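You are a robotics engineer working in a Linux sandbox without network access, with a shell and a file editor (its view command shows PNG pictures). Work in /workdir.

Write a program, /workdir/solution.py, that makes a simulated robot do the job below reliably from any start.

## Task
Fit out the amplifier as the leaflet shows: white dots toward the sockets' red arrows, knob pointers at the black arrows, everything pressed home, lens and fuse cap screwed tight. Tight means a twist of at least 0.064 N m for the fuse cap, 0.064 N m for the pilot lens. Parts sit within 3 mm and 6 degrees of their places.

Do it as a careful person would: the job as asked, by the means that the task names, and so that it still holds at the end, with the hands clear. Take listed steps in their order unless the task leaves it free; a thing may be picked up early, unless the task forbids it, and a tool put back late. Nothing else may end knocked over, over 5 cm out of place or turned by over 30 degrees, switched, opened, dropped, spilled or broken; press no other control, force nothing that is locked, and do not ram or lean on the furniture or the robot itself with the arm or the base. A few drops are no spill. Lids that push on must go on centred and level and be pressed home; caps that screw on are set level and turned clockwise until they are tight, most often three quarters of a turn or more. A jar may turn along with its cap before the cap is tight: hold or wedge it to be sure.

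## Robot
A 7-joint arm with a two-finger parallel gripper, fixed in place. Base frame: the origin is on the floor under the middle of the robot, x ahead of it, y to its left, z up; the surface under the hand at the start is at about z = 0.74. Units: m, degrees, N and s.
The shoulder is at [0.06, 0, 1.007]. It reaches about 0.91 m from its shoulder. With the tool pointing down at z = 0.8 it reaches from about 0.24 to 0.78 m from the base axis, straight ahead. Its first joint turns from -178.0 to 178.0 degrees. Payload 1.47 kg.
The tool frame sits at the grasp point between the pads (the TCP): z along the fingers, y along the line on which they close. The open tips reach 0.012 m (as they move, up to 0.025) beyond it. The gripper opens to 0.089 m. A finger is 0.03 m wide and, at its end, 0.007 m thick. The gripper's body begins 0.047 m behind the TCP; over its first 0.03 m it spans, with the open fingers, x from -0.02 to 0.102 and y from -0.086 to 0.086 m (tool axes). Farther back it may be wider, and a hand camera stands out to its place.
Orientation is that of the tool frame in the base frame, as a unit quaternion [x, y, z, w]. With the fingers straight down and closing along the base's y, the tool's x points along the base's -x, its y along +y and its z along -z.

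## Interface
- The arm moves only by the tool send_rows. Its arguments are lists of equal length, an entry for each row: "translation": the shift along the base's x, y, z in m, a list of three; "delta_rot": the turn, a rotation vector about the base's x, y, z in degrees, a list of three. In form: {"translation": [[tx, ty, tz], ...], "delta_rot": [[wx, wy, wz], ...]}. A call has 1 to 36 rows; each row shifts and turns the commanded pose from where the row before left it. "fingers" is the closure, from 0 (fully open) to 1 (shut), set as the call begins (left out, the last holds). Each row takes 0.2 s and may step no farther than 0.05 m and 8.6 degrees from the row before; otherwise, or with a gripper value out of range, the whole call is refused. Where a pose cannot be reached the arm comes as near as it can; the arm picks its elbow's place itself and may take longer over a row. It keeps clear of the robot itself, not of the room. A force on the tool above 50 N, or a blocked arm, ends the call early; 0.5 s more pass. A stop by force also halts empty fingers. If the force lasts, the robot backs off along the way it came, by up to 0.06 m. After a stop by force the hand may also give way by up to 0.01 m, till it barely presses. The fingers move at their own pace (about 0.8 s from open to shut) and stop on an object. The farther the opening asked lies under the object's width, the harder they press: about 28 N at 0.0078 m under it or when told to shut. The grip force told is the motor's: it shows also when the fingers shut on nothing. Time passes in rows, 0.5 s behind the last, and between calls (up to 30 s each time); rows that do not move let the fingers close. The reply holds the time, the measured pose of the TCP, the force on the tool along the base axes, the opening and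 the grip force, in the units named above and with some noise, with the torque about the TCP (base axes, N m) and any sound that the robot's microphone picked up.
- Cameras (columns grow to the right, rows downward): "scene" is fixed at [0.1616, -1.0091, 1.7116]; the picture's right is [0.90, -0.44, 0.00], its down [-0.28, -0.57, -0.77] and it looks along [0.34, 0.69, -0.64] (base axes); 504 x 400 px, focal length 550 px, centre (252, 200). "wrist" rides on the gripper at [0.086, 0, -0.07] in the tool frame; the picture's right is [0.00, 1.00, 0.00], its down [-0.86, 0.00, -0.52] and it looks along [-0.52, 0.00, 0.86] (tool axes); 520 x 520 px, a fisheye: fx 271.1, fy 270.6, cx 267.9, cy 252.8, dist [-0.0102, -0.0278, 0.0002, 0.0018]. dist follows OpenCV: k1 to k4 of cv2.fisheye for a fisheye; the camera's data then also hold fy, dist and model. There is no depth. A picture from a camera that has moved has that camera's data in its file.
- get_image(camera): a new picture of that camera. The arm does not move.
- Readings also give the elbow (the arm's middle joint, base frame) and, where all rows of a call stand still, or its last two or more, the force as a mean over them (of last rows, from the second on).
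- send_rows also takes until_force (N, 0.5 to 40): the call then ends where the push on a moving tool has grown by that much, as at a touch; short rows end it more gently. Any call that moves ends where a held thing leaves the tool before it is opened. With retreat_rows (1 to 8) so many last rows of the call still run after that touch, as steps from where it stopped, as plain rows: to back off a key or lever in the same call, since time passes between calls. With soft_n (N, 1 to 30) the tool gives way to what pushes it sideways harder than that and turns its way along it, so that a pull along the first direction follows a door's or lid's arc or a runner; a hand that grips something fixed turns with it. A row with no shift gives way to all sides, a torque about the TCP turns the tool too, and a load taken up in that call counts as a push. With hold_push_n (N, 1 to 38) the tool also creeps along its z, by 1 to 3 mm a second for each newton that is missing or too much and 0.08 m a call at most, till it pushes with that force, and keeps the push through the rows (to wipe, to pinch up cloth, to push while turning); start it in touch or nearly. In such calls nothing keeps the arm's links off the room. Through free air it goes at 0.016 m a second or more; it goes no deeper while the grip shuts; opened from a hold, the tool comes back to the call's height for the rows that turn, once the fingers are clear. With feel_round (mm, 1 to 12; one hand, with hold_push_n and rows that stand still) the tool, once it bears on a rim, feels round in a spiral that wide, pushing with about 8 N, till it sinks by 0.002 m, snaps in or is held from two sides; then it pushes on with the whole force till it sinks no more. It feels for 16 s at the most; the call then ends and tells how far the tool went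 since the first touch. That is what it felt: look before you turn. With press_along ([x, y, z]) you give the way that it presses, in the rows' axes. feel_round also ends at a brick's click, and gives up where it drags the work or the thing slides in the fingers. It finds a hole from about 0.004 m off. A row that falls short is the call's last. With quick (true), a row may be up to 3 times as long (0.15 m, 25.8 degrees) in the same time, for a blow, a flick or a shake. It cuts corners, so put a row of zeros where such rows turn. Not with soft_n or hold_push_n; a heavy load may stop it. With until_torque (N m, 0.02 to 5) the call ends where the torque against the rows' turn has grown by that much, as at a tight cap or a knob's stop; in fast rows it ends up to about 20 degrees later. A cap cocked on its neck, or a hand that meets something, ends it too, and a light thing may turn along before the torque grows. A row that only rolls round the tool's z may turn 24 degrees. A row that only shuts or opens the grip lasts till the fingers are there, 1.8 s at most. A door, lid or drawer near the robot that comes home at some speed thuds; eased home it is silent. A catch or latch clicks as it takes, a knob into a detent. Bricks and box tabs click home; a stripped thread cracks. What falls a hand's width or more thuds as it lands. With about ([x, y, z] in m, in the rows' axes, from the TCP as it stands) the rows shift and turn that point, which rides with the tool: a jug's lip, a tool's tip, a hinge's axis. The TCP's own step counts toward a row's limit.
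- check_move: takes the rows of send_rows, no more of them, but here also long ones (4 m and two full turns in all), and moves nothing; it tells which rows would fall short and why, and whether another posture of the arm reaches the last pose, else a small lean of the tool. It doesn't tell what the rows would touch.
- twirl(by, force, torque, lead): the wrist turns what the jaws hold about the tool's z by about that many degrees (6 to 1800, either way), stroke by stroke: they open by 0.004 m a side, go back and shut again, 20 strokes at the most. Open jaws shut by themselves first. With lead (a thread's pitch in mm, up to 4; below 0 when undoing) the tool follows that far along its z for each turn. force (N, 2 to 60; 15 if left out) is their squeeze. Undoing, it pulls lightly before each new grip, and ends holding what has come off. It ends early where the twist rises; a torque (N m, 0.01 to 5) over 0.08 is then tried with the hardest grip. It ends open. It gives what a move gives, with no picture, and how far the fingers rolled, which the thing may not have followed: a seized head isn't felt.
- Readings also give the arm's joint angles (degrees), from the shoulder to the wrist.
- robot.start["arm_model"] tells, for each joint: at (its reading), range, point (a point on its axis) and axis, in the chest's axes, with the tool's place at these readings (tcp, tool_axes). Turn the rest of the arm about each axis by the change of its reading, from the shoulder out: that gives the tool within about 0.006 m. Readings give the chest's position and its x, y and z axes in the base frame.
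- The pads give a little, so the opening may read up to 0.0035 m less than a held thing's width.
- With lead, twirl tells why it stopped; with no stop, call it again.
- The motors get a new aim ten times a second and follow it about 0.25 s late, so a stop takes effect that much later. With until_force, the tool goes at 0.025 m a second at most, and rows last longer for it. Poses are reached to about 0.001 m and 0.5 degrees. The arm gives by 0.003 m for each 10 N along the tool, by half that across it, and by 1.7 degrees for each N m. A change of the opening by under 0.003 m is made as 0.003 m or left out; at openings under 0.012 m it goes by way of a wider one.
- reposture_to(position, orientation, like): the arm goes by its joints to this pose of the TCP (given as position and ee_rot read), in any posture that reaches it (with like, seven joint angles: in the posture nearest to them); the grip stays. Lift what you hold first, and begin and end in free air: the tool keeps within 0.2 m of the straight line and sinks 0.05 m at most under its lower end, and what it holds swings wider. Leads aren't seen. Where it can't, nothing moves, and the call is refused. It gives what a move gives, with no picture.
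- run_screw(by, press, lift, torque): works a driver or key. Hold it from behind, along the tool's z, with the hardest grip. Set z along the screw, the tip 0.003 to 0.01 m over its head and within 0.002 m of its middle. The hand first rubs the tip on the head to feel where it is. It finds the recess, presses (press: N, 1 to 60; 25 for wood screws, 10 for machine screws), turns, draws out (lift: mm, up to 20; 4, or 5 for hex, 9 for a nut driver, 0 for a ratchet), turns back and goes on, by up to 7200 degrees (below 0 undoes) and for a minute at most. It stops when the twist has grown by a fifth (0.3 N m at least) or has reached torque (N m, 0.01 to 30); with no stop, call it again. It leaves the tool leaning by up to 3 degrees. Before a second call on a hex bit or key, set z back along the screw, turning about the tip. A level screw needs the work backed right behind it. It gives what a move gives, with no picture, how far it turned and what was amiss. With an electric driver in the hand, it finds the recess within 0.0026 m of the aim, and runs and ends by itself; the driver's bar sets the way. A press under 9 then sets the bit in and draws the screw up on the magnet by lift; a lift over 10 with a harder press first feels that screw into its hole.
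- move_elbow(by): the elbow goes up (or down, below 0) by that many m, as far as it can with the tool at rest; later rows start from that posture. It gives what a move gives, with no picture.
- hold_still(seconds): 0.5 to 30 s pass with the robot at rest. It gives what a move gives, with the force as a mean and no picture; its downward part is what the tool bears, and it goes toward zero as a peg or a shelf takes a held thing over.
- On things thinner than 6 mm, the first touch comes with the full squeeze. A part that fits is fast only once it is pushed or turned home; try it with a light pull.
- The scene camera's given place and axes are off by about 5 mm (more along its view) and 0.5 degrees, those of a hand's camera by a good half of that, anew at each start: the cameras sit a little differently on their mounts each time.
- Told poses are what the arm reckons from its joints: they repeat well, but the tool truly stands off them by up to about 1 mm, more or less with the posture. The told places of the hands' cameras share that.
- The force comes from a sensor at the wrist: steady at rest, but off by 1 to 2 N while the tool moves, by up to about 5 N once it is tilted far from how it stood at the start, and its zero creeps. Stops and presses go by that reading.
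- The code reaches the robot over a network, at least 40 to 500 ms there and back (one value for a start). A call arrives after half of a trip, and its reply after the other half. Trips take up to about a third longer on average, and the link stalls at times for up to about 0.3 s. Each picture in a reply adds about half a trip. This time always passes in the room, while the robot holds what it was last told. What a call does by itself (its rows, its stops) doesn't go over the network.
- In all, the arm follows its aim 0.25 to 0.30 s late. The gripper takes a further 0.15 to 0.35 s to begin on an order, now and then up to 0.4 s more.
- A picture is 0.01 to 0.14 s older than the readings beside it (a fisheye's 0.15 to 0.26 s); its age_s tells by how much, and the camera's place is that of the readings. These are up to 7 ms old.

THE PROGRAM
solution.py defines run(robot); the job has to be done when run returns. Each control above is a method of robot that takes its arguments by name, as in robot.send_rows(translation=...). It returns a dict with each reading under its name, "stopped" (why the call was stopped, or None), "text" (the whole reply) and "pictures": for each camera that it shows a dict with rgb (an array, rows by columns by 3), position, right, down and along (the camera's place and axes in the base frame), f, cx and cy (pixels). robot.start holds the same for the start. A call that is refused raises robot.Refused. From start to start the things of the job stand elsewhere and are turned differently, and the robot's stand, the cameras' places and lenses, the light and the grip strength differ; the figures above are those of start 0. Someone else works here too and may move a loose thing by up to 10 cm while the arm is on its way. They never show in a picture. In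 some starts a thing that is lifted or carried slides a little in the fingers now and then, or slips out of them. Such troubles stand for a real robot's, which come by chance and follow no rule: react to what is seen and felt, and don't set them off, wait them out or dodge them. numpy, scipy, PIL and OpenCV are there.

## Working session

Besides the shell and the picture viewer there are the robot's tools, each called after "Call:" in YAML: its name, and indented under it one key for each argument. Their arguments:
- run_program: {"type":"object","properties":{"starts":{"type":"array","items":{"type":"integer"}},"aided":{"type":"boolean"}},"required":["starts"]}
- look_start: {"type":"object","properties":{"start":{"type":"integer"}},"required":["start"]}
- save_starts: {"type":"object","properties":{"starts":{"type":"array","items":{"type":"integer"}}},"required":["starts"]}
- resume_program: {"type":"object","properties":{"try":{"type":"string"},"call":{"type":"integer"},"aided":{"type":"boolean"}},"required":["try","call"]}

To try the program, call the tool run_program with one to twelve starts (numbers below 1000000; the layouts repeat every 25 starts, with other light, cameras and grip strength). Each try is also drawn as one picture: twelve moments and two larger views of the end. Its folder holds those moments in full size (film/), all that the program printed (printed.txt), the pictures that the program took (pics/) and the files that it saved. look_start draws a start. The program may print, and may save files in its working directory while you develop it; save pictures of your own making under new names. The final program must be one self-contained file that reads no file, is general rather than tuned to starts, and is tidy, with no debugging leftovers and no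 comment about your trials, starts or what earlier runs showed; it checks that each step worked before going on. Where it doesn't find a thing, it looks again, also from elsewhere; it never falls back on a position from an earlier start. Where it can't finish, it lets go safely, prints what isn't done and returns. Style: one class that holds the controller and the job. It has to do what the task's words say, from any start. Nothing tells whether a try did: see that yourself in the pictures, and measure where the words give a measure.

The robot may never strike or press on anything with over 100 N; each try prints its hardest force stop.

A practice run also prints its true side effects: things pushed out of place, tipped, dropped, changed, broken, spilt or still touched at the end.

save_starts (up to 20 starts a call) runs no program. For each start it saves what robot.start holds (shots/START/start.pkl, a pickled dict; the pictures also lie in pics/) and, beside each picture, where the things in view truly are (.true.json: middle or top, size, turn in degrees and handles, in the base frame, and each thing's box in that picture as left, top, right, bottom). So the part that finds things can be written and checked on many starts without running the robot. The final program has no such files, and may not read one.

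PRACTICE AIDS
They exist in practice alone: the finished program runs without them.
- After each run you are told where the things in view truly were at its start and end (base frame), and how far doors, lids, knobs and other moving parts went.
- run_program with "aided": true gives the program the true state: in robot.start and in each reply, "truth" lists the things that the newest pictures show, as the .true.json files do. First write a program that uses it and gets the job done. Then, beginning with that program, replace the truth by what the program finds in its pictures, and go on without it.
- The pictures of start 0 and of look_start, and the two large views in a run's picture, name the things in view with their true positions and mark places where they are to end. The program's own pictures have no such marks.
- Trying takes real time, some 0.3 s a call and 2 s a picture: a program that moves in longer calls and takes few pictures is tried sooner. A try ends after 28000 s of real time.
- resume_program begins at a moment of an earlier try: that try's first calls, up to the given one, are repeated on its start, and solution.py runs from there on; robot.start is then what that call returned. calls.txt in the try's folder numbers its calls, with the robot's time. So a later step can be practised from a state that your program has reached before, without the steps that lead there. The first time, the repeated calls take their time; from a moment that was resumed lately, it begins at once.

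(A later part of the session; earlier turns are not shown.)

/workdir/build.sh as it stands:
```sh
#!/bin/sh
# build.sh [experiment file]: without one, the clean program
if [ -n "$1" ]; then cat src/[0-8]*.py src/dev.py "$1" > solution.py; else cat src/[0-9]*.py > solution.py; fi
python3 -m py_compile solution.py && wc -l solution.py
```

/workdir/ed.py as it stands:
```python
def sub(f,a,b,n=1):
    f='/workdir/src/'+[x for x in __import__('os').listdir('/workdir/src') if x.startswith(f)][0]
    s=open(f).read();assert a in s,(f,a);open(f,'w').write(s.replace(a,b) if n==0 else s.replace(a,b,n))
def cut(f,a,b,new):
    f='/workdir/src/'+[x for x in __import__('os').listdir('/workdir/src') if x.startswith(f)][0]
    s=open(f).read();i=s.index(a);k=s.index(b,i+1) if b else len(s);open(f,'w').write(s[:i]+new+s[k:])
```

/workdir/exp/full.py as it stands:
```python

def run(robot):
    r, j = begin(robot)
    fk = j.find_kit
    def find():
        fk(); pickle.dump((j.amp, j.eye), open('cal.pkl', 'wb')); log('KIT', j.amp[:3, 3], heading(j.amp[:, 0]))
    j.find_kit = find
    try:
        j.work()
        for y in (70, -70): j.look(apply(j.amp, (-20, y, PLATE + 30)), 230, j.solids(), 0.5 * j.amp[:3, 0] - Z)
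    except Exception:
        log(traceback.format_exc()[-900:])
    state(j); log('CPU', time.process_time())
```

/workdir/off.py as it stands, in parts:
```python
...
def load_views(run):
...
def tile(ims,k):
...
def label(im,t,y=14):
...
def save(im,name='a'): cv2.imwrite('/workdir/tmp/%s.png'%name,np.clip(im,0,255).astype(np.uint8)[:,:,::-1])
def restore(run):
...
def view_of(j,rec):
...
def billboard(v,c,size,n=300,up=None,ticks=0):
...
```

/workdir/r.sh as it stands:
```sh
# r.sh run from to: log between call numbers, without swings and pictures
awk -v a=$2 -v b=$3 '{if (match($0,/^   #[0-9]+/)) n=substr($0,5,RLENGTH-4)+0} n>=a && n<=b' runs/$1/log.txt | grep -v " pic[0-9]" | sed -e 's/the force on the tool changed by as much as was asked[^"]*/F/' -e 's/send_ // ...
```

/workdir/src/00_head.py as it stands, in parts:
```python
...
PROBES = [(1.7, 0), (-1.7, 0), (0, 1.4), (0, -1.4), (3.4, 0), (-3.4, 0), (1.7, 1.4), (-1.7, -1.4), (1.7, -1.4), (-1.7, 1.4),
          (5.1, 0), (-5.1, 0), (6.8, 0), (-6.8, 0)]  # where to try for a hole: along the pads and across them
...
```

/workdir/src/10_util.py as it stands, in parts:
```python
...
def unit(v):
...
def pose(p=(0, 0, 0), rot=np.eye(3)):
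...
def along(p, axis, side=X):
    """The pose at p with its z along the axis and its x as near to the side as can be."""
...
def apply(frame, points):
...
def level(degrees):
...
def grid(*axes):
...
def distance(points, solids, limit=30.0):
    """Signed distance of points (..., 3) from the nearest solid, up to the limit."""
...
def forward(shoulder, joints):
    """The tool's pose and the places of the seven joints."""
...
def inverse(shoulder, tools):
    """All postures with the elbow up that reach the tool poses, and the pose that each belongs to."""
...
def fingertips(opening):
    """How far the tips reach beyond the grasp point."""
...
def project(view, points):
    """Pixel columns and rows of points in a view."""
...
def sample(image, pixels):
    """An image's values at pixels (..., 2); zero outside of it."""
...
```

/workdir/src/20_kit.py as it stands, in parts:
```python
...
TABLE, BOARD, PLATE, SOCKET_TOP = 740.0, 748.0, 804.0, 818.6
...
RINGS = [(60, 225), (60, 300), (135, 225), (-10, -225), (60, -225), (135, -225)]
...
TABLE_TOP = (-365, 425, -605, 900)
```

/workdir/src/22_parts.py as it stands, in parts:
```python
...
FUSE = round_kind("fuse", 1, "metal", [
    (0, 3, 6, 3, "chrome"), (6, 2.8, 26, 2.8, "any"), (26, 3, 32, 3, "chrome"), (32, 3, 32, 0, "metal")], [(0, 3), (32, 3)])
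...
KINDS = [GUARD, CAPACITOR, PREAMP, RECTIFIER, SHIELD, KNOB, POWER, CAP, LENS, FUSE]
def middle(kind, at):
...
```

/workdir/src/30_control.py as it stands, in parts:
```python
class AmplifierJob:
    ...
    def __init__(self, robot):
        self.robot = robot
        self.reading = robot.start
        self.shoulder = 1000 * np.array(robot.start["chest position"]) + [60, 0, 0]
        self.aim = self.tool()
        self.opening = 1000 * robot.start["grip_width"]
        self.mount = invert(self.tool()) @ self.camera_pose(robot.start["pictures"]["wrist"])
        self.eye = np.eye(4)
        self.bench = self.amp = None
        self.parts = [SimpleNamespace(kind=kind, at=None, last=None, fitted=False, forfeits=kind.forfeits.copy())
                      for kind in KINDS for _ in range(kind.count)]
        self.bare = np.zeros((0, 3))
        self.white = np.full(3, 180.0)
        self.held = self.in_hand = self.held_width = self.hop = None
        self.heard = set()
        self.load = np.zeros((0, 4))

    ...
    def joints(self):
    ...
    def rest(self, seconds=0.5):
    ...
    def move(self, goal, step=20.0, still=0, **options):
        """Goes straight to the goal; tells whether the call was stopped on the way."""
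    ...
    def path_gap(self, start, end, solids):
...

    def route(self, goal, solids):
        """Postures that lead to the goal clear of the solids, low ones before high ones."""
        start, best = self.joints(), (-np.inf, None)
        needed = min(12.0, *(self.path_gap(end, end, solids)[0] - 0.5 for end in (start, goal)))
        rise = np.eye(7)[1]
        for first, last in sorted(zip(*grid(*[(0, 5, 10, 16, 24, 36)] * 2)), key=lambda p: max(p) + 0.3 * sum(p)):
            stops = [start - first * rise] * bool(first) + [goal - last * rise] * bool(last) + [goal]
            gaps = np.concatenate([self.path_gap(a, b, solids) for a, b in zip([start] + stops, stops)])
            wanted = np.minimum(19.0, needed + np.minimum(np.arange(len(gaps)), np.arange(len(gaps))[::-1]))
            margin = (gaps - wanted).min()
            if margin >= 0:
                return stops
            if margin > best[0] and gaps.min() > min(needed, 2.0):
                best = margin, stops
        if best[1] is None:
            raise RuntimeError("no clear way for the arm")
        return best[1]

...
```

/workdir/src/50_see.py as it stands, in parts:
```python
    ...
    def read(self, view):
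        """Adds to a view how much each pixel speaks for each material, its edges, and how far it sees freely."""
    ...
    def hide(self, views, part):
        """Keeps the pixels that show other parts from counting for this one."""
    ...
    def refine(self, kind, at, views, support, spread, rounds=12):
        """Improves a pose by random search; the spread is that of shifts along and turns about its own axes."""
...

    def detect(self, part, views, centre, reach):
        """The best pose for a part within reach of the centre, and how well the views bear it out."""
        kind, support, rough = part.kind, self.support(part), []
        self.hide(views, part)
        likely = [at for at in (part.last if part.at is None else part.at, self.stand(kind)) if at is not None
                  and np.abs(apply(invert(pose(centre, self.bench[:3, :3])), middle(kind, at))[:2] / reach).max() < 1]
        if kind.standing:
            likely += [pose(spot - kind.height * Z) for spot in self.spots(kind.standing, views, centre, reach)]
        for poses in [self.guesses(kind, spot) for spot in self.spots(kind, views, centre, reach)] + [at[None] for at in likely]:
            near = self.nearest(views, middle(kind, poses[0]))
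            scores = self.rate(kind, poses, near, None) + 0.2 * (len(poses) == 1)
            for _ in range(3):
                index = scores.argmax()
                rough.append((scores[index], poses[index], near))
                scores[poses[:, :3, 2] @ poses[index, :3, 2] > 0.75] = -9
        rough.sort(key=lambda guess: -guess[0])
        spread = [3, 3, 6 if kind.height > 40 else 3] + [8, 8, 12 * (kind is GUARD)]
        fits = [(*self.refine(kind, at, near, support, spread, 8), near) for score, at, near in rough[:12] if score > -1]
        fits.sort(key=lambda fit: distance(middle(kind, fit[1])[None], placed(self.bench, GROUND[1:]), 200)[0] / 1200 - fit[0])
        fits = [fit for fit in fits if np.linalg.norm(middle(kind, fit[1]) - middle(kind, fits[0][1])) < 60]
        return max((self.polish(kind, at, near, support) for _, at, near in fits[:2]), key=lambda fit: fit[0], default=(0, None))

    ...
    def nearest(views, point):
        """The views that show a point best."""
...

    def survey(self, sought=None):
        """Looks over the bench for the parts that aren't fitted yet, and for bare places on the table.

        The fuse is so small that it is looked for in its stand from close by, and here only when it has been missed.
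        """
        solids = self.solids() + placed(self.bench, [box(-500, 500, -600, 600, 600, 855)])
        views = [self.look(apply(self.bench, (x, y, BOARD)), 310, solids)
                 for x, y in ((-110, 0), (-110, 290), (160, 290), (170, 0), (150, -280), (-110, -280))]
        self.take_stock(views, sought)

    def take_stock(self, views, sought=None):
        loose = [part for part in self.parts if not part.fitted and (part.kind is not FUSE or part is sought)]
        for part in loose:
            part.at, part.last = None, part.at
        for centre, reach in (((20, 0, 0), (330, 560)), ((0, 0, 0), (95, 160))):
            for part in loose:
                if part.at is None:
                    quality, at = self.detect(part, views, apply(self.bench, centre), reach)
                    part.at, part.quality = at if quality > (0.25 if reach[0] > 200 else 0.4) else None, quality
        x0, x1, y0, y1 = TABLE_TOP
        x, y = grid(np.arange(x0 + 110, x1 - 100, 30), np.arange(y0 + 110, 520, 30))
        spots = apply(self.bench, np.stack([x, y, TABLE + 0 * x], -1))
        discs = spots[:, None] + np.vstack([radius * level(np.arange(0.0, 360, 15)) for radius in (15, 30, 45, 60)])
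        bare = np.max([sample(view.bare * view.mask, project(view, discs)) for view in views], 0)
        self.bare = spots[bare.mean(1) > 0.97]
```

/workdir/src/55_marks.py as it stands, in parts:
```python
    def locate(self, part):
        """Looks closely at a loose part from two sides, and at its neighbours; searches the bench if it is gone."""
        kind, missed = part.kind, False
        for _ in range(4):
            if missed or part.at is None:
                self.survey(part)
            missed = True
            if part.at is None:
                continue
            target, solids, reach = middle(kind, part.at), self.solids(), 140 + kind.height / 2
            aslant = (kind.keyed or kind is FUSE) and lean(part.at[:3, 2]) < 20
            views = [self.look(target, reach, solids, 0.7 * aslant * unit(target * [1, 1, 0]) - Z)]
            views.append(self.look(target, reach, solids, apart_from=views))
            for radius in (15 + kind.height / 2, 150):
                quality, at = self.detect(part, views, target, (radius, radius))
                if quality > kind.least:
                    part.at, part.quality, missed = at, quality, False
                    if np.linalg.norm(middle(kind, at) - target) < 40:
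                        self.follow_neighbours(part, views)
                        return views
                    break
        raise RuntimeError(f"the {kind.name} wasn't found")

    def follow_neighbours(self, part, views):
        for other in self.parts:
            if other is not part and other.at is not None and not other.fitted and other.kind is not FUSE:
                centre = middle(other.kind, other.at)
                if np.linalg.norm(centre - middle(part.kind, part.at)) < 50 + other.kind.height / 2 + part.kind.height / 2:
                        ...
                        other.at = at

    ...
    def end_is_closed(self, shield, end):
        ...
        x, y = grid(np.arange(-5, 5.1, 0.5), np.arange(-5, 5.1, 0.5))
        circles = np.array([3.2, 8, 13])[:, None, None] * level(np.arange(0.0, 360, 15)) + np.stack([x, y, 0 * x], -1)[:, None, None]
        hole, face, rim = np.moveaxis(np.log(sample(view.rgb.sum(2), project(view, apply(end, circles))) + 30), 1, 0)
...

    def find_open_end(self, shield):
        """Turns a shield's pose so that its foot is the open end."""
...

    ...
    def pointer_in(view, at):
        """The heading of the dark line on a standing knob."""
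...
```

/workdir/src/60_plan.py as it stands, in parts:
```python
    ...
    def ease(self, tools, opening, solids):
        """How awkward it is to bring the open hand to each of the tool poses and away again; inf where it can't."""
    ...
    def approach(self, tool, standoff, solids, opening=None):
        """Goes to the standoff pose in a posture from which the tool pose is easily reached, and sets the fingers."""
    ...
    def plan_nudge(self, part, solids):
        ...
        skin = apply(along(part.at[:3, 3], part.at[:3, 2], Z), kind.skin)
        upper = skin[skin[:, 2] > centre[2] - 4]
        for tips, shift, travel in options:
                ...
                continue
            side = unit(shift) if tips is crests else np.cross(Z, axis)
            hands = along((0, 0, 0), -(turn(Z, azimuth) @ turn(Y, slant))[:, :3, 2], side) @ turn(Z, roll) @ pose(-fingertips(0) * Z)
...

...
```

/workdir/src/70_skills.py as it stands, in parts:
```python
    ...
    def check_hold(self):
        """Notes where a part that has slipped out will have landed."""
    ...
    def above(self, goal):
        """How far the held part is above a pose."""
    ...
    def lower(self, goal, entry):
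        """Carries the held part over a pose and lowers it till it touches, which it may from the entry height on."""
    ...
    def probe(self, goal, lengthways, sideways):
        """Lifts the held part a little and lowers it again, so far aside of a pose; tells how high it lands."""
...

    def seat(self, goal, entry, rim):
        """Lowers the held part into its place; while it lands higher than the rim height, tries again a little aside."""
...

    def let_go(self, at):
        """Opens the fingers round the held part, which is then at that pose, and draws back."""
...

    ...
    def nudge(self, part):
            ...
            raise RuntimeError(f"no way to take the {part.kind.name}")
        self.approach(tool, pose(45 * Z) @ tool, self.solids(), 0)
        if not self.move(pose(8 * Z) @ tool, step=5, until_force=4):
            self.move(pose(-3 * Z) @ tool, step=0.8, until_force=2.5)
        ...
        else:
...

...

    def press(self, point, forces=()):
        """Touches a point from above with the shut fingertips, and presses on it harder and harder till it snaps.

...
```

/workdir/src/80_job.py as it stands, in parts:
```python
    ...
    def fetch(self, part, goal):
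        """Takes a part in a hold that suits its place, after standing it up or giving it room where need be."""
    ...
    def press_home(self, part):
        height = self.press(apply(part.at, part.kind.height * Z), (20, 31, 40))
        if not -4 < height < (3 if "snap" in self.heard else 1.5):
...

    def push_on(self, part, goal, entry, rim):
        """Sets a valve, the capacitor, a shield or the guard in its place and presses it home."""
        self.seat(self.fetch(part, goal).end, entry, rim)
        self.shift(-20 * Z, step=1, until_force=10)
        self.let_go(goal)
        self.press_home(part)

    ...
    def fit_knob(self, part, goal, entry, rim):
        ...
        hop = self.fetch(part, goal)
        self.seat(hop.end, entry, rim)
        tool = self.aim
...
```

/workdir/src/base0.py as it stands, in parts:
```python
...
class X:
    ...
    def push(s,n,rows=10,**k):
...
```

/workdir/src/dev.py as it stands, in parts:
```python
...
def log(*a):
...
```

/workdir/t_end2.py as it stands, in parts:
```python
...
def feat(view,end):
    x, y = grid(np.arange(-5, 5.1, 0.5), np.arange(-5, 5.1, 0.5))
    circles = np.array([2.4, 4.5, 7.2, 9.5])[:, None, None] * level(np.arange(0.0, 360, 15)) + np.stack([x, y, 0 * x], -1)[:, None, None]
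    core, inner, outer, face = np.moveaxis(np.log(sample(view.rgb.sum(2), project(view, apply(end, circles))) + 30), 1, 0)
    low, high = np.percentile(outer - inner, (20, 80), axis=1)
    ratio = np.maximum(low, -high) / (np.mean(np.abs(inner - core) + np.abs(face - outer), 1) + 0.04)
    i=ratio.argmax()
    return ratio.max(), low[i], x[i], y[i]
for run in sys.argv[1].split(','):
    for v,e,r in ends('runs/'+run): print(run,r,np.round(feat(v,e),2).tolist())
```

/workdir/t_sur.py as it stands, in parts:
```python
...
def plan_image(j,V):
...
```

```bash
cd /workdir && grep -n "POINTER" runs/022_start7/log.txt; sh r.sh 022_start7 893 944 | grep -v "^ #.* g $" | head -40; sh r.sh 022_start7 1010 1032; cat > t_k.py <<'E'
from off import *
run='runs/022_start7';j=restore(run);L=load_views(run);ims=[]
for rec in L:
    if 945<rec[0]<1032:
        v=view_of(j,rec)
        for t in v.truth:
            c=1000*np.array(t['centre'])
            if 'knob' in t['name'] and np.linalg.norm(c-v.pose[:3,3])<200 and np.linalg.norm(project(v,c)-260)<200:
                at=pose(c-8.5*Z-[.7,.3,0])
                try: p=j.pointer_in(v,at)
                except RuntimeError: p=np.nan
                ims.append(label(billboard(v,c,50,200,up=X),'%d %.0f/%.0f'%(rec[0],p,t['yaw']+90)))
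save(tile(ims,7))
E
python3 t_k.py
```

```text
1036:POINTER 1.3480649954769035 TRUE d[ 0.9 -0.3 10.8] tilt 0 yaw -89.0 ft [0.808, 0.825]
1141:POINTER 0.23713662049820527 TRUE d[ 0.6 -0.9 10.8] tilt 0 yaw -90.0 ft [0.808, 0.825]
1200:POINTER -0.4378244152945001 TRUE d[ 0.5 -0.5 10.8] tilt 0 yaw -90.0 ft [0.808, 0.825]
MOVED fuse cap [ -63.6 -118.9 829.8] tilt 0 yaw 124.0 call 893
< check_chassis [565.3 30.5 0.2] 0.11 
> fit_knob knob [-64. 120. 806.] 15 8 call 893
< locate . K[-124.7 153.1 748.5] tilt 0 head 0.0 q0.81 TRUE d[ 0.7 -0.3 0.3] tilt 0 yaw 36.0 ft [0.74, 0.757] 
< plan_fit hop(inf/0.3 final) lean 0>0 end K[-64. 120. 814.] pitch 0 
< plan_hop hop(2.9/0.0 final) lean 15>15 end K[-227. 375. 748.] pitch 15 cpu3
> take knob hop(2.9/0.0 rest) call 900
< confirm q0.84 off 0.1 
 #907 t1599 K[-129.2 152.9 772.1] F[ 1. -0.7 1.3] w30.8/0 u7 
 #909 t1603 K[-128.8 153.4 812.1] F[ 1.1 -0.7 1.1] w22.8/22 u15 
 #912 t1608 K[-229.6 377.6 780.2] F[ 0.7 -1. 1.1] w22.8/23 u5 
 #913 t1610 K[-229.1 377.7 772.3] F[ 0.7 -1. 1.5] w22.8/23 u4 S10
< lower above 0.1 
 #915 t1613 K[-220.7 368.1 820.5] F[ 0.7 -0.8 1.2] w31.3/0 
MOVED pointer knob [-225.6 375. 748.8] tilt 0 yaw 0.0 call 918
< locate . K[-226.4 375.1 748.5] tilt 0 head -0.0 q0.76 TRUE d[ 0.7 -0.1 0.3] tilt 0 yaw 0.0 ft [0.74, 0.757] 
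< plan_fit hop(1.5/0.3 final) lean 0>0 end K[-64. 120. 814.] pitch 0 
> take knob hop(1.5/0.3 final) call 921
< confirm q0.74 off 0.2 
 #925 t1626 K[-226.8 375.2 766.7] F[ 0.8 -1.1 1.4] w31.3/0 u7 
 #927 t1630 K[-226.5 375.2 807.4] F[ 0.8 -0.8 1.1] w22.8/28 u15 
 #929 t1635 K[-63.6 120.6 851.5] F[ 0.8 -1.1 1.2] w22.8/28 u5 
 #930 t1638 K[-62.8 120.3 840.3] F[ 1.9 -0.8 0.8] w22.8/28 u4 S13
< lower above 7.4 
< seat above 7.4 
 #932 t1641 K[-63.8 120. 891.4] F[ 0.8 -1.1 1.2] w31.6/0 
MOVED pointer knob [-63.1 119.7 816.8] tilt 0 yaw -89.0 call 935
POINTER 1.3480649954769035 TRUE d[ 0.9 -0.3 10.8] tilt 0 yaw -89.0 ft [0.808, 0.825]
 #938 t1649 K[-63.8 120. 854.2] F[ 0.8 -0.9 1.4] w0.0/22 u5 
 #939 t1652 K[-64.2 120. 849.1] F[ 1. -1.2 1.7] w0.0/22 u3 S11
 #940 t1655 K[-63.7 120.2 849. ] F[ 0.2 -1.2 3.4] w0.0/22 u20 S11
 #941 t1659 K[-64. 119.9 848. ] F[-0.9 -1.7 4.3] w0.0/22 u31 ['heard: snap', "stopped in row 17: F"]
 #942 t1660 K[-64. 120. 871.5] F[ 0.9 -1. 1.1] w0.0/22 
< press 0.99 {'snap'} 
< locate . K[-226.7 373.8 748.5] tilt 0 head 165.3 q0.78 TRUE d[0.4 0.4 0.3] tilt 0 yaw -90.0 ft [0.74, 0.757] 
< plan_fit hop(4.4/3.4 final) lean 0>0 end K[-64. 65. 814.] pitch 0 
> take knob hop(4.4/3.4 final) call 1010
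< confirm q0.74 off 0.2 
 #1014 t1783 K[-226.7 373.5 766.8] F[ 0.6 -0.9 1. ] w32.0/0 u7 
 #1015 t1784 K[-226.7 373.5 766.9] F[ 0.6 -0.9 1.2] w22.8/23 g 
 #1016 t1787 K[-226.3 373.7 807.5] F[ 0.5 -1. 0.9] w22.8/22 u15 
 #1019 t1793 K[-64. 65.6 851.8] F[ 0.7 -0.7 1.1] w22.8/22 u5 
 #1020 t1797 K[-63.7 64.6 835.4] F[ 0.7 -0.7 1.4] w22.8/22 u4 S17
< lower above 2.5 
< seat above 2.5 
 #1021 t1798 K[-63.8 64.6 835.3] F[ 0.7 -0.6 0.9] w32.0/0 g 
 #1022 t1800 K[-64.4 65.5 885.4] F[ 0.5 -0.6 0.9] w32.0/0 
MOVED pointer knob [-63.4 64.1 816.8] tilt 0 yaw -90.0 call 1025
POINTER 0.23713662049820527 TRUE d[ 0.6 -0.9 10.8] tilt 0 yaw -90.0 ft [0.808, 0.825]
 #1027 t1806 K[-64. 65.1 872.3] F[ 0.8 -0.9 0.9] w0.0/22 g 
 #1028 t1807 K[-63.8 64.8 854.1] F[ 0.8 -0.7 1.1] w0.0/23 u5 
 #1029 t1810 K[-63.8 65.3 849.1] F[ 0.7 -0.8 1.8] w0.0/22 u3 S14
 #1030 t1813 K[-63.7 65.3 848. ] F[ 0.6 -0.7 1.1] w0.0/23 u20 ['heard: snap', "stopped in row 11: F"]
 #1031 t1814 K[-64.3 64.6 872. ] F[ 0.6 -0.6 1.1] w0.0/22 
< press 0.99 {'snap'} 
```

View /workdir/tmp/a.png

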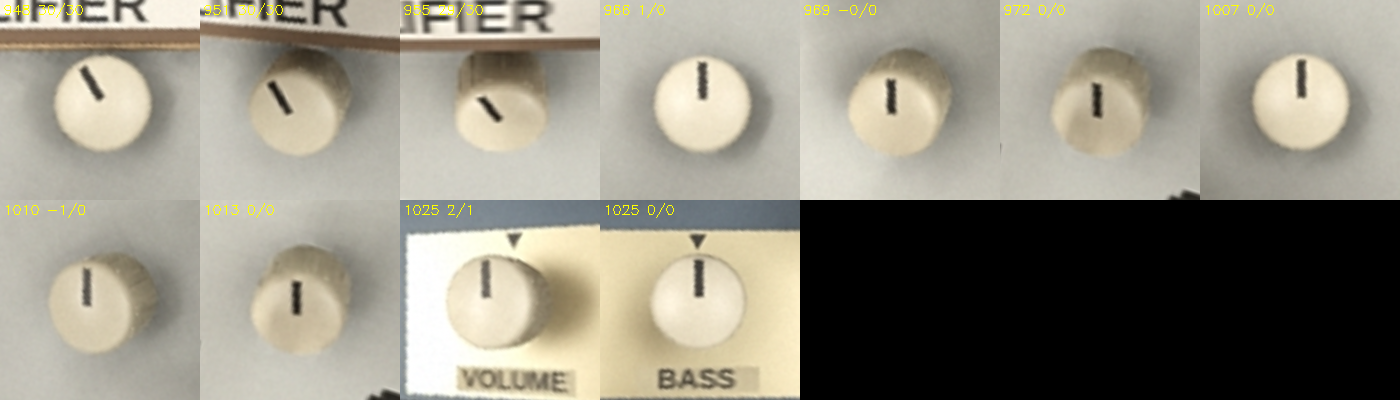

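```bash
cd /workdir && grep -E "^(MOVED|> take|> nudge|< plan_nudge|< locate|!|> make_room)" runs/022_start14/log.txt | cut -c1-140 | head -70
```

```text
< locate . K[117.7 -51.8 765.7] tilt 87 head 81.5 q0.73 TRUE d[ 0.  -0.   0.3] tilt 86 yaw 0.0 ft [0.739, 0.792] 
> make_room rectifier call 47
> nudge rectifier call 47
< plan_nudge [122.  -78.7 808.6] [-28.    0.2   0. ]
MOVED rectifier valve [131.7 -50.8 766.1] tilt 86 yaw -5.0 call 58
< locate . K[132.5 -51.3 765.8] tilt 89 head 54.3 q0.73 TRUE d[ 0.8 -0.5  0.3] tilt 86 yaw -5.0 ft [0.736, 0.795] 
> take rectifier hop(9.6/0.0 rest) call 61
MOVED rectifier valve [ 134.2 -434.8  758.1] tilt 86 yaw 26.0 call 79
< locate . K[ 134.4 -435.5  757.7] tilt 86 head 119.7 q0.67 TRUE d[ 0.3 -0.7  0.3] tilt 86 yaw 26.0 ft [0.728, 0.788] 
> take rectifier hop(3.7/0.0 rest) call 82
MOVED rectifier valve [134.4 225.2 799.1] tilt 0 yaw -29.0 call 100
< locate . K[135.2 225.2 798.5] tilt 0 head 0.0 q0.57 TRUE d[ 0.8 -0.   0.6] tilt 0 yaw -29.0 ft [0.749, 0.849] cpu2
> take rectifier hop(0.5/0.3 final) call 115
MOVED rectifier valve [ 61.7 -31.9 855.1] tilt 0 yaw 89.0 call 140
< locate . K[ 32.1 245.3 763.8] tilt 90 head -123.3 q0.85 TRUE d[ 0.7 -0.   1.3] tilt 90 yaw -33.0 ft [0.747, 0.782] 
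> take capacitor hop(4.2/0.0 rest) call 146
MOVED plug-in capacitor [133.4 225.4 789.1] tilt 0 yaw -4.0 call 165
< locate . K[135.2 225.4 789. ] tilt 0 head 0.0 q0.65 TRUE d[ 1.8 -0.   0.1] tilt 0 yaw -4.0 ft [0.749, 0.829] cpu2
> take capacitor hop(0.3/0.2 final) call 183
MOVED plug-in capacitor [ 61.5  32.4 845.1] tilt 0 yaw 89.0 call 208
< locate . K[128.9 373.9 755.1] tilt 93 head -32.0 q0.74 TRUE d[ 0.5 -0.3 -0.1] tilt 93 yaw -118.0 ft [0.735, 0.775] 
> take preamp valve hop(8.4/0.0 rest) call 215
MOVED preamp valve [ 59.5 301.2 784.1] tilt 0 yaw 176.0 call 234
< locate . K[ 60.5 300.3 784. ] tilt 0 head 0.0 q0.61 TRUE d[ 1.  -0.9  0.1] tilt 0 yaw 176.0 ft [0.749, 0.819] 
> take preamp valve hop(0.4/0.2 final) call 251
MOVED preamp valve [ -8.4 125.1 840.1] tilt 0 yaw 90.0 call 275
< locate . K[239.4 270.7 754.7] tilt 90 head -168.7 q0.77 TRUE d[ 1.  -0.5  0.4] tilt 92 yaw -171.0 ft [0.732, 0.778] 
> take preamp valve hop(8.8/0.0 rest) call 283
MOVED preamp valve [315.4 315.4 755.1] tilt 92 yaw 93.0 call 299
< locate . K[315.6 315.1 755.2] tilt 94 head -179.4 q0.81 TRUE d[ 0.2 -0.4 -0.1] tilt 92 yaw 93.0 ft [0.732, 0.778] 
> take preamp valve hop(4.8/0.0 rest) call 302
MOVED preamp valve [134.6 225.  784.1] tilt 0 yaw 155.0 call 319
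< locate . K[135.4 225.  784. ] tilt 0 head 0.0 q0.49 TRUE d[ 0.8 -0.   0.1] tilt 0 yaw 155.0 ft [0.749, 0.819] 
> take preamp valve hop(0.4/0.2 final) call 342
MOVED preamp valve [ -8.   61.7 840.1] tilt 0 yaw 89.0 call 366
< locate . K[204.  -93.6 754.5] tilt 91 head 85.4 q0.67 TRUE d[1.2 0.  0.6] tilt 91 yaw 1.0 ft [0.732, 0.778] cpu15
> make_room power valve call 398
> nudge power valve call 398
< plan_nudge [ 199.2 -112.9  792.6] [28.  -0.9  0. ]
< locate . K[204.4 -92.4 754.8] tilt 91 head 82.6 q0.67 TRUE d[1.5 0.2 0.2] tilt 91 yaw 2.0 ft [0.733, 0.778] 
> make_room power valve call 411
> nudge power valve call 411
< plan_nudge [ 199.5 -111.8  793.2] [28.  -0.9  0. ]
< locate . K[204.1 -90.8 754.5] tilt 91 head 87.3 q0.66 TRUE d[0.3 0.8 0.5] tilt 91 yaw 1.0 ft [0.733, 0.777] 
> make_room power valve call 424
> nudge power valve call 424
< plan_nudge [ 199.3 -110.2  792.7] [28.  -0.8  0. ]
MOVED power valve [203.8 -89.6 755.1] tilt 91 yaw 5.0 call 434
< locate . K[204.7 -89.4 754.4] tilt 91 head 71.0 q0.65 TRUE d[0.9 0.3 0.6] tilt 91 yaw 5.0 ft [0.736, 0.774] 
> make_room power valve call 437
> nudge power valve call 437
< plan_nudge [ 200.4 -108.7  792.6] [28.  0. -0.]
< locate . K[204.2 -88.  754.5] tilt 91 head 93.9 q0.65 TRUE d[0.4 0.6 0.6] tilt 91 yaw 177.0 ft [0.736, 0.774] 
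> make_room power valve call 450
> nudge power valve call 450
< plan_nudge [ 199.6 -107.4  792.6] [28.  -0.5  0. ]
< locate . K[204.9 -87.  754.7] tilt 91 head 93.0 q0.65 TRUE d[0.1 0.6 0.3] tilt 91 yaw 176.0 ft [0.735, 0.775] 
> make_room power valve call 463
> nudge power valve call 463
< plan_nudge [ 200.2 -106.4  792.9] [28.  -0.7  0. ]
MOVED power valve [204.8 -85.6 755.1] tilt 91 yaw 176.0 call 473
< locate . K[205.1 -85.8 754.4] tilt 91 head 96.6 q0.65 TRUE d[ 0.3 -0.2  0.6] tilt 91 yaw 176.0 ft [0.735, 0.775] 
> make_room power valve call 476
> nudge power valve call 476
< plan_nudge [ 200.6 -105.2  792.6] [28.  -0.4  0. ]
< locate . K[205.1 -84.6 754.4] tilt 91 head 96.5 q0.65 TRUE d[ 0.3 -0.   0.6] tilt 91 yaw -180.0 ft [0.733, 0.777] 
> make_room power valve call 489
> nudge power valve call 489
< plan_nudge [ 200.5 -104.   792.6] [28.  -0.5  0. ]
MOVED power valve [203.8 -82.6 755.1] tilt 91 yaw -178.0 call 499
```

```bash
cd /workdir && grep -E "^(MOVED|> take|> nudge|< plan_nudge|< locate|!|> make_room|< survey)" runs/022_start14/log.txt | cut -c1-150 | sed -n '71,130p' | grep -v "nudge power\|make_room"; echo; grep -E "^(MOVED|> take|> nudge|< plan_nudge|!|> make_room)" runs/022_start13/log.txt | cut -c1-110 | head -50; ls runs/022_start14 runs/022_start14/film
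```

```text
< plan_nudge [ 200.5 -104.   792.6] [28.  -0.5  0. ]
MOVED power valve [203.8 -82.6 755.1] tilt 91 yaw -178.0 call 499
< locate . K[204.9 -83.  754.5] tilt 91 head 97.6 q0.66 TRUE d[ 1.  -0.4  0.5] tilt 91 yaw -178.0 ft [0.733, 0.778] 
< plan_nudge [ 200.6 -102.4  792.7] [28.   0.1 -0. ]
< locate . K[205.2 -80.9 754.6] tilt 91 head 86.8 q0.65 TRUE d[0.4 0.7 0.4] tilt 91 yaw -180.0 ft [0.733, 0.777] 
< plan_nudge [ 200.5 -100.3  792.8] [28.  -0.6  0. ]
! push_on the power valve couldn't be taken the right way
MOVED power valve [203.8 -79.6 755.1] tilt 91 yaw -178.0 call 529
< locate . K[205.5 -79.5 754.8] tilt 91 head 87.6 q0.63 TRUE d[1.2 0.  0.3] tilt 91 yaw -178.0 ft [0.736, 0.774] 
< plan_nudge [201.2 -98.9 793. ] [28.   0.2 -0. ]
< locate . K[206.2 -78.6 754.6] tilt 91 head 80.6 q0.64 TRUE d[-0.   0.9  0.5] tilt 91 yaw -180.0 ft [0.737, 0.774] 
< plan_nudge [ 206.3 -136.6  773.5] [ -0. -51.  -0.]
MOVED power valve [203.2 -27.6 755.1] tilt 91 yaw 180.0 call 562
< locate . K[205.1 -26.5 754.7] tilt 91 head 87.1 q0.61 TRUE d[1.9 1.1 0.4] tilt 91 yaw 180.0 ft [0.736, 0.774] cpu2
< plan_nudge [208.1 -88.8 772.8] [ -1.3 -51.   -0. ]
MOVED power valve [203.1  16.4 755.1] tilt 91 yaw 180.0 call 585
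< locate . K[202.9  19.  754.5] tilt 91 head 89.0 q0.61 TRUE d[-0.1  2.6  0.5] tilt 91 yaw 180.0 ft [0.736, 0.774] cpu2
> take power valve hop(12.4/0.0 rest) call 595
MOVED power valve [ 135.  -432.7  755.1] tilt 91 yaw 59.0 call 614
< locate . K[ 134.1 -432.8  754.5] tilt 91 head -35.1 q0.64 TRUE d[-0.8 -0.1  0.5] tilt 91 yaw 59.0 ft [0.736, 0.774] 
> take power valve hop(5.1/0.0 rest) call 617
MOVED power valve [ 59.7 225.2 794.1] tilt 0 yaw -12.0 call 634
< locate . K[ 60.5 225.3 794. ] tilt 0 head 0.0 q0.54 TRUE d[0.8 0.1 0.1] tilt 0 yaw -12.0 ft [0.749, 0.839] 
> take power valve hop(0.3/0.2 final) call 650
MOVED power valve [ -7.8 -46.  850.1] tilt 0 yaw 90.0 call 678
< survey  gua[ 108 -275] shi[-42 331] shi[  -9 -223] kno[-16 239] kno[-63 195] kno[-73 265] pow[195 330] fus[ -62 -239] len[ -38 -345] fus[ -75 -209] 
< survey  gua[ 108 -275] shi[-42 331] shi[  -5 -224] kno[-16 239] kno[-73 265] kno[-63 195] pow[195 330] fus[ -63 -238] len[ -39 -346] fus[ -75 -209] 
< survey  gua[ 108 -276] shi[-42 331] shi[  -9 -223] kno[-16 239] kno[-73 265] kno[-62 195] pow[195 330] fus[ -63 -239] len[ -38 -346] fus[ -75 -209] 
! locate the power valve wasn't found
! push_on the power valve wasn't found
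< survey  gua[ 109 -275] shi[-42 331] shi[  -8 -230] kno[-73 265] kno[-63 195] kno[-16 239] pow[195 331] fus[ -63 -239] len[ -38 -346] fus[ -75 -210] 
< survey  gua[ 108 -274] shi[-42 331] shi[  -7 -229] kno[-16 239] kno[-73 265] kno[-63 195] pow[193 326] fus[ -62 -239] len[ -39 -346] fus[ -75 -210] 
< survey  gua[ 109 -276] shi[-42 330] shi[  -7 -231] kno[-16 239] kno[-63 194] kno[-73 265] pow[195 330] fus[ -63 -239] len[ -38 -345] fus[ -75 -210] 
! locate the power valve wasn't found
! push_on the power valve wasn't found
< survey  gua[ 108 -275] shi[-42 331] shi[  -8 -230] kno[-73 265] kno[-16 239] kno[-63 195] pow[195 330] fus[ -63 -239] len[ -39 -346] fus[ -75 -210] 
< survey  gua[ 108 -276] shi[-42 331] shi[  -7 -229] kno[-16 239] kno[-73 265] kno[-62 195] pow[194 328] fus[ -62 -239] len[ -39 -345] fus[ -75 -210] 
< survey  gua[ 108 -275] shi[-42 331] shi[  -7 -229] kno[-16 239] kno[-62 195] kno[-73 265] pow[195 331] fus[ -62 -238] len[ -38 -345] fus[ -75 -210] 
! locate the power valve wasn't found
! push_on the power valve wasn't found
< survey  gua[ 109 -275] shi[-42 331] shi[  -7 -229] kno[-16 239] kno[-63 195] kno[-73 265] pow[195 332] fus[ -62 -239] len[ -37 -345] fus[ -74 -210] 
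< survey  gua[ 109 -275] shi[-42 331] shi[  -8 -223] kno[-17 239] kno[-63 195] kno[-73 265] pow[196 335] fus[ -62 -238] len[ -38 -345] fus[ -74 -210] 
< survey  gua[ 109 -275] shi[-42 331] shi[  -7 -229] kno[-16 239] kno[-73 265] kno[-63 195] pow[195 330] fus[ -61 -238] len[ -38 -345] fus[ -74 -210] 
! locate the power valve wasn't found
! push_on the power valve wasn't found
< survey  gua[ 108 -275] shi[-42 331] shi[  -8 -230] kno[-16 239] kno[-63 196] kno[-73 265] pow[196 331] fus[ -62 -239] len[ -38 -345] fus[ -75 -210] 
< survey  gua[ 109 -275] shi[-42 331] shi[  -8 -230] kno[-16 239] kno[-73 265] kno[-62 195] pow[194 328] fus[ -62 -239] len[ -39 -346] fus[ -75 -210] 
< survey  gua[ 109 -275] shi[-42 330] shi[  -7 -229] kno[-16 239] kno[-73 265] kno[-63 194] pow[194 329] fus[ -63 -239] len[ -38 -346] fus[ -75 -210] 
! locate the power valve wasn't found
! push_on the power valve wasn't found

> take rectifier hop(6.8/0.0 rest) call 51
MOVED rectifier valve [  -9.9 -224.1  798.9] tilt 0 yaw -120.0 call 71
> take rectifier hop(0.3/0.2 final) call 79
MOVED rectifier valve [ 62.6 -31.9 854.9] tilt 0 yaw -89.0 call 105
> take capacitor hop(9.3/0.0 rest) call 113
MOVED plug-in capacitor [-195.1 -345.5  755.9] tilt 90 yaw 150.0 call 131
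> take capacitor hop(4.4/0.0 rest) call 134
! take the capacitor slipped out of the fingers
! push_on the capacitor slipped out of the fingers
MOVED plug-in capacitor [-200.1 -349.5  755.9] tilt 90 yaw 151.0 call 146
> take capacitor hop(4.7/0.0 rest) call 152
MOVED plug-in capacitor [ 61.3 300.3 788.9] tilt 0 yaw -169.0 call 172
> take capacitor hop(0.5/0.2 final) call 186
MOVED plug-in capacitor [ 63.   32.3 844.9] tilt 0 yaw -90.0 call 212
> take preamp valve hop(7.2/0.0 rest) call 220
MOVED preamp valve [-194.5 -345.4  754.9] tilt 93 yaw 153.0 call 238
> take preamp valve hop(3.7/0.0 rest) call 241
MOVED preamp valve [ 61.1 298.1 783.9] tilt 0 yaw 162.0 call 261
> take preamp valve hop(0.5/0.3 final) call 276
MOVED preamp valve [ -7.5 125.  839.9] tilt 0 yaw -89.0 call 300
> take preamp valve hop(4.9/0.0 rest) call 306
MOVED preamp valve [  -9.7 -224.4  783.9] tilt 0 yaw -118.0 call 328
> take preamp valve hop(0.3/0.2 final) call 334
MOVED preamp valve [ -6.3  61.6 841.9] tilt 0 yaw -87.0 call 360
> take power valve hop(4.6/0.0 rest) call 369
MOVED power valve [  -9.6 -226.1  793.9] tilt 0 yaw -117.0 call 391
> take power valve hop(0.2/0.1 final) call 399
MOVED power valve [ -7.2 -46.1 849.9] tilt 0 yaw -90.0 call 424
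> take power valve hop(4.6/0.0 rest) call 430
MOVED power valve [ 61.  300.1 793.9] tilt 0 yaw 109.0 call 449
> take power valve hop(0.6/0.3 final) call 464
MOVED power valve [  -6.9 -100.1  849.9] tilt 0 yaw -90.0 call 490
> take shield hop(3.9/0.0 rest) call 500
MOVED valve shield [-195.1 -344.7  778.9] tilt 0 yaw -26.0 call 519
> take shield hop(0.4/0.3 final) call 525
MOVED valve shield [ -7.3 124.8 843.9] tilt 0 yaw -3.0 call 559
> take shield hop(2.9/0.0 rest) call 571
> take shield hop(0.3/0.2 final) call 596
! seat the shield didn't go into its place
! push_on the shield didn't go into its place
> take shield hop(1.4/1.2 final) call 644
! seat the shield didn't go into its place
! push_on the shield didn't go into its place
> take shield hop(2.8/2.5 final) call 692
! confirm the shield has been moved
! take the shield has been moved
! push_on the shield has been moved
> take shield hop(3.3/3.2 final) call 711
! seat the shield didn't go into its place
! push_on the shield didn't go into its place
runs/022_start14:
cal.pkl
calls.txt
film
film.png
log.txt
pics
printed.txt
solution.py
start.pkl
state.pkl
views.pkl

runs/022_start14/film:
00_0s.png
01_52s.png
02_119s.png
03_202s.png
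04_320s.png
05_507s.png
06_783s.png
07_964s.png
08_1188s.png
09_1467s.png
10_1813s.png
11_2203s.png
```

```bash
cd /workdir && sh r.sh 022_start13 340 362 | cut -c1-140; cat > tmp/e1.py <<'E'
import sys; sys.path.insert(0,'/workdir')
from ed import *
# 1 straight push
cut('70','    def press(self',None,'''    def push(self, limit, depth):
        """Presses straight down till something snaps home, the force reaches the limit or the tool has sunk so deep.

        The arm gives outward under the load, so the aim leans toward the shoulder and yields to any side force.
        """
        zero, force, start = self.rest(), np.zeros(3), self.tool()
        inward = unit((self.shoulder - start[:3, 3]) * [1, 1, 0])
        for _ in range(14):
            if force[2] > limit - 1.5 or "snap" in self.heard or (start - self.tool())[2, 3] > depth:
                break
            step = min(0.6 * (limit - force[2]), 5 if limit > 20 else 2.5)
            self.shift(step * (0.3 * inward - Z) + 0.3 * force * [1, 1, 0], step=2, still=2)
            force = self.reading["force"] - zero
        self.move(self.tool(), step=4)

    def press(self, point, force=0):
        """Touches a point from above with the shut fingertips, and presses on it with up to that force.

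        Tells how far above the point the tips came to rest.
        """
        solids = [solid for solid in self.solids() if distance(point[None] - 2 * Z, [solid])[0] > 0]
        slant, roll = grid((0, 10, 20), np.arange(0, 360, 15))
        outward = unit((point - self.shoulder) * [1, 1, 0])
        tools = along(point, np.tan(np.radians(slant))[:, None] * outward - Z, level(roll)) @ pose(-fingertips(0) * Z)
        tool = tools[(self.ease(pose(6 * Z) @ tools, 0, solids) + slant).argmin()]
        self.approach(tool, pose(25 * Z) @ tool, self.solids(), 0)
        if not self.move(pose(9 * Z) @ tool, step=5, until_force=5):
            self.move(pose(-8 * Z) @ tool, step=0.6, until_force=3)
        if force:
            self.push(force, 12)
        height = (self.tool() - tool)[2, 3]
        self.move(pose(25 * Z) @ tool, step=10)
        return height
''')
sub('80','(20, 31, 40))','42)')
sub('80','''        self.shift(-20 * Z, step=1, until_force=10)
''','')
sub('80','self.seat(self.fetch(part, goal).end, entry, rim)\n        self.let_go(goal)\n        self.press_home','self.seat(self.fetch(part, goal).end, entry, rim, 11)\n        self.let_go(goal)\n        self.press_home')
sub('80','self.seat(hop.end, entry, rim)','self.seat(hop.end, entry, rim, 11)')
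cut('70','    def seat(self','    def let_go','''    def seat(self, goal, entry, rim, force=0):
        """Lowers the held part into its place; while it lands higher than the rim height, pushes or tries again a little aside."""
        self.lower(goal, entry)
        for aside in [(0, 0)] + PROBES:
            if any(aside):
                self.probe(goal, *aside)
            if force and self.above(goal) > rim:
                self.push(force, self.above(goal) - rim / 2)
                self.check_hold()
            if self.above(goal) < rim:
                return
        raise RuntimeError(f"the {self.held.kind.name} didn't go into its place")

''')
# 2 shield end
cut('55','        circles = np.array([3.2','    def find_open_end','''        circles = np.array([2.4, 4.5, 7.2, 9.5])[:, None, None] * level(np.arange(0.0, 360, 15)) + np.stack([x, y, 0 * x], -1)[:, None, None]
        core, inner, outer, face = np.moveaxis(np.log(sample(view.rgb.sum(2), project(view, apply(end, circles))) + 30), 1, 0)
        low, high = np.percentile(outer - inner, (20, 80), axis=1)
        ratio = (np.maximum(low, -high) / (np.mean(np.abs(inner - core) + np.abs(face - outer), 1) + 0.04)).max()
        self.dbg = ratio, unit(view.pose[:3, 3] - end[:3, 3]) @ end[:3, 2]
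        return ratio > 0.7

''')
# 3 identification
cut('50','    def survey(self','        solids = self.solids() + placed','''    def survey(self, sought=None, refuted=()):
        """Looks over the bench for the parts that aren't fitted yet, and for bare places on the table.

        A part that has been missed is sought first, but not at the refuted places. The fuse is so small that it is
        looked for in its stand from close by, and here only when it has been missed.
        """
''')
cut('50','        self.take_stock(views, sought)','        x0, x1, y0, y1 = TABLE_TOP','''        self.take_stock(views, sought, refuted)

    def check_rings(self, views, loose):
        """Finds the valves that stand in the rings on the board."""
        self.hide(views, None)
        for x, y in RINGS:
            at = self.bench @ pose((x, y, BOARD + 1))
            near = self.nearest(views, at[:3, 3])
            rated = [(self.refine(kind, at, near, None, (1, 1, 0, 0, 0, 0), 4)[0], kind) for kind in KINDS if kind.keyed]
            quality, kind = max(rated, key=lambda pair: pair[0])
            for part in [part for part in loose if part.kind is kind and part.at is None and quality > 0.56][:1]:
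                part.at, part.quality = at, quality

    def take_stock(self, views, sought=None, refuted=()):
        loose = [part for part in self.parts if not part.fitted and (part.kind is not FUSE or part is sought)]
        for part in loose:
            part.at, part.last = None, part.at
        self.check_rings(views, loose)
        for centre, reach in (((20, 0, 0), (330, 560)), ((0, 0, 0), (95, 160))):
            for part in sorted(loose, key=lambda part: not (part is sought and len(refuted) % 2 == 0)):
                if part.at is None:
                    quality, at = self.detect(part, views, apply(self.bench, centre), reach, refuted if part is sought else ())
                    part.at, part.quality = at if quality > (0.25 if reach[0] > 200 else 0.4) else None, quality
''')
sub('50','def detect(self, part, views, centre, reach):','def detect(self, part, views, centre, reach, refuted=()):')
sub('50','''        rough.sort(key=lambda guess: -guess[0])
''','''        rough = [guess for guess in rough if all(np.linalg.norm(middle(kind, guess[1]) - place) > 35 for place in refuted)]
        rough.sort(key=lambda guess: -guess[0])
''')
cut('55','        kind, missed = part.kind, False','            target, solids, reach','''        kind, refuted = part.kind, []
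        for _ in range(5):
            if part.at is None:
                self.survey(part, refuted)
            if part.at is None:
                continue
''')
cut('55','                    part.at, part.quality, missed','    def follow_neighbours','''                    part.at, part.quality = at, quality
                    if np.linalg.norm(middle(kind, at) - target) < 40:
                        self.follow_neighbours(part, views)
                        return views
                    break
            else:
                part.at = None
                refuted.append(target)
        raise RuntimeError(f"the {kind.name} wasn't found")

''')
# 4 nudge
cut('60','        upper = skin[skin','            side = unit(shift)','''        upper, tried = skin[skin[:, 2] > centre[2] - 4], [way for place, way in part.nudges if np.linalg.norm(place - centre) < 8]
        for tips, shift, travel in options:
            gaps = distance(skin + 3 * Z + np.linspace(0, 1, 5)[:, None, None] * travel, solids).min(1)
            if gaps.min() < min(gaps[0], 0) - 1 or any(way @ unit(shift) > 0.9 for way in tried):
                continue
''')
sub('70','''        self.approach(tool, pose(45 * Z) @ tool, self.solids(), 0)
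''','''        part.nudges.append((middle(part.kind, part.at), unit(shift)))
        self.approach(tool, pose(45 * Z) @ tool, self.solids(), 0)
''')
sub('30','fitted=False, forfeits','fitted=False, nudges=[], forfeits')
# 5 route
cut('30','    def route(self','            gaps = np.concatenate','''    def exits(self, joints):
        """Ways up from a posture, by the upper arm or first with the tool alone: a forfeit and the postures on the way."""
        tool, rise = forward(self.shoulder, joints)[0], np.eye(7)[1]
        ways = [(0, [])] + [(lift, [joints - lift * rise]) for lift in (5, 10, 16, 24, 36)]
        for other in inverse(self.shoulder, np.array([pose(70 * Z) @ tool, tool @ pose(-70 * Z)]))[0]:
            if np.abs(other - joints).max() < 35:
                ways += [(20, [other])] + [(25 + lift, [other, other - lift * rise]) for lift in (10, 24)]
        return ways

    def route(self, goal, solids):
        """Postures that lead to the goal clear of the solids, low ones before high ones."""
        start, best, arrivals = self.joints(), (-np.inf, None), self.exits(goal)
        needed = min(12.0, *(self.path_gap(end, end, solids)[0] - 0.5 for end in (start, goal)))
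        ways = [(max(a, b) + 0.3 * (a + b), up + down[::-1] + [goal]) for a, up in self.exits(start) for b, down in arrivals]
        for _, stops in sorted(ways, key=lambda way: way[0]):
''')
E
python3 tmp/e1.py && sh build.sh exp/full.py && python3 t_sur.py 14,0,18
```

```text
 #340 t688 K[ -9.9 -225.7 806.6] F[-0.3 -0.2 1.5] w28.5/23 g 
 #341 t690 K[ -10. -225.4 846.2] F[-0.7 0.1 -0.4] w28.5/24 u15 
 #345 t698 K[ -7.8 61.5 880.5] F[-0.3 -0.3 0. ] w28.5/23 u5 
 #346 t701 K[ -7.1 61. 869.1] F[ 0.8 -0.7 -0.2] w28.5/23 u4 S11
< lower above 6.0 
< seat above 6.0 
 #347 t705 K[ -7.1 60.8 863.9] F[ 1.4 -2.2 0.5] w28.5/23 u10 S14
 #348 t706 K[ -7.5 61.6 863.9] F[-0.4 -0.1 0.2] w36.0/0 g 
 #349 t708 K[ -8.1 61.6 913.7] F[-0.2 -0.1 0. ] w36.0/0 
 #351 t711 K[ -7.7 62. 924.7] F[-0.2 0. 0. ] w0.0/22 g 
 #352 t713 K[ -8.2 61.7 906.9] F[-0.4 -0.3 0. ] w0.0/23 u5 
 #353 t717 K[ -7.5 61.6 900.4] F[-0.5 -0.2 0.8] w0.0/22 u3 S16
 #354 t721 K[ -3.9 61.9 900.5] F[-0.9 -0.4 2. ] w0.0/23 u20 S17
 #355 t726 K[ 1. 63.3 899.9] F[-5.4 -1.1 30. ] w0.0/22 u31 
 #356 t730 K[ 3.2 63.6 900.9] F[-1.6 -0.1 3.8] w0.0/22 u40 [, 'stopped in row 14: the force on the tool passed its limit at 52 N (the readin
 #357 t732 K[ -8.7 62.2 922.3] F[-0.5 -0.3 -0.5] w0.0/23 []
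< press 1.39 set() 
MOVED preamp valve [ -6.3 61.6 841.9] tilt 0 yaw -87.0 call 360
< check_chassis [614.3 30.1 0.1] -0.18 
> push_on power valve [ -8. -46. 805.5] 13 7 call 360
1901 solution.py
167 [[-195.0, -315.0], [-195.0, 375.0], [-195.0, -165.0]] 0 15s ['lens e4 t0/27 q0.71', 'fuse NONE']
160 [[315.0, 315.0], [135.0, -435.0], [45.0, 435.0]] 14 16s ['guard e15 t86/87 q0.56', 'shiel e2 t81/100 q0.33', 'fuse NONE']
164 [[-225.0, 285.0], [-165.0, -405.0], [-195.0, 135.0]] 18 15s ['fuse NONE']
```

```bash
cd /workdir && cat > tmp/e2.py <<'E'
import sys; sys.path.insert(0,'/workdir')
from ed import *
sub('50','for part in sorted(loose, key=lambda part: not (part is sought and len(refuted) % 2 == 0)):','for part in loose:')
sub('50','A part that has been missed is sought first, but not at the refuted places. The fuse is so small that it is\n        looked for in its stand from close by, and here only when it has been missed.','A part that has been missed is not sought at the refuted places. The fuse is so small that it is looked for\n        in its stand from close by, and here only when it has been missed.')
E
python3 tmp/e2.py; sed -i "s/log('CPU', time.process_time())/log('CPU', time.process_time(), 'RSS', __import__('resource').getrusage(0).ru_maxrss \/\/ 1000)/" exp/full.py; sh build.sh exp/full.py; python3 -c "
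import sys,resource;sys.argv=['x','0']
exec(open('t_sur.py').read().replace(\"if __name__=='__main__':\",'if 1:').replace('ims.append(plan_image(j,V))','').replace('save(tile(ims[:4],2))',''))
print(resource.getrusage(0).ru_maxrss//1000)"; free -m; df -h /workdir | tail -1; du -sh runs/022_start7
```

```text
1901 solution.py
167 [[-195.0, -315.0], [-195.0, 375.0], [-195.0, -165.0]] 0 15s ['lens e4 t0/27 q0.71', 'fuse NONE']
319
               total        used        free      shared  buff/cache   available
Mem:            3984         330        3276          13         605        3654
Swap:              0           0           0
/dev/vda        252G  3.6G   78G   5% /
165M	runs/022_start7
```

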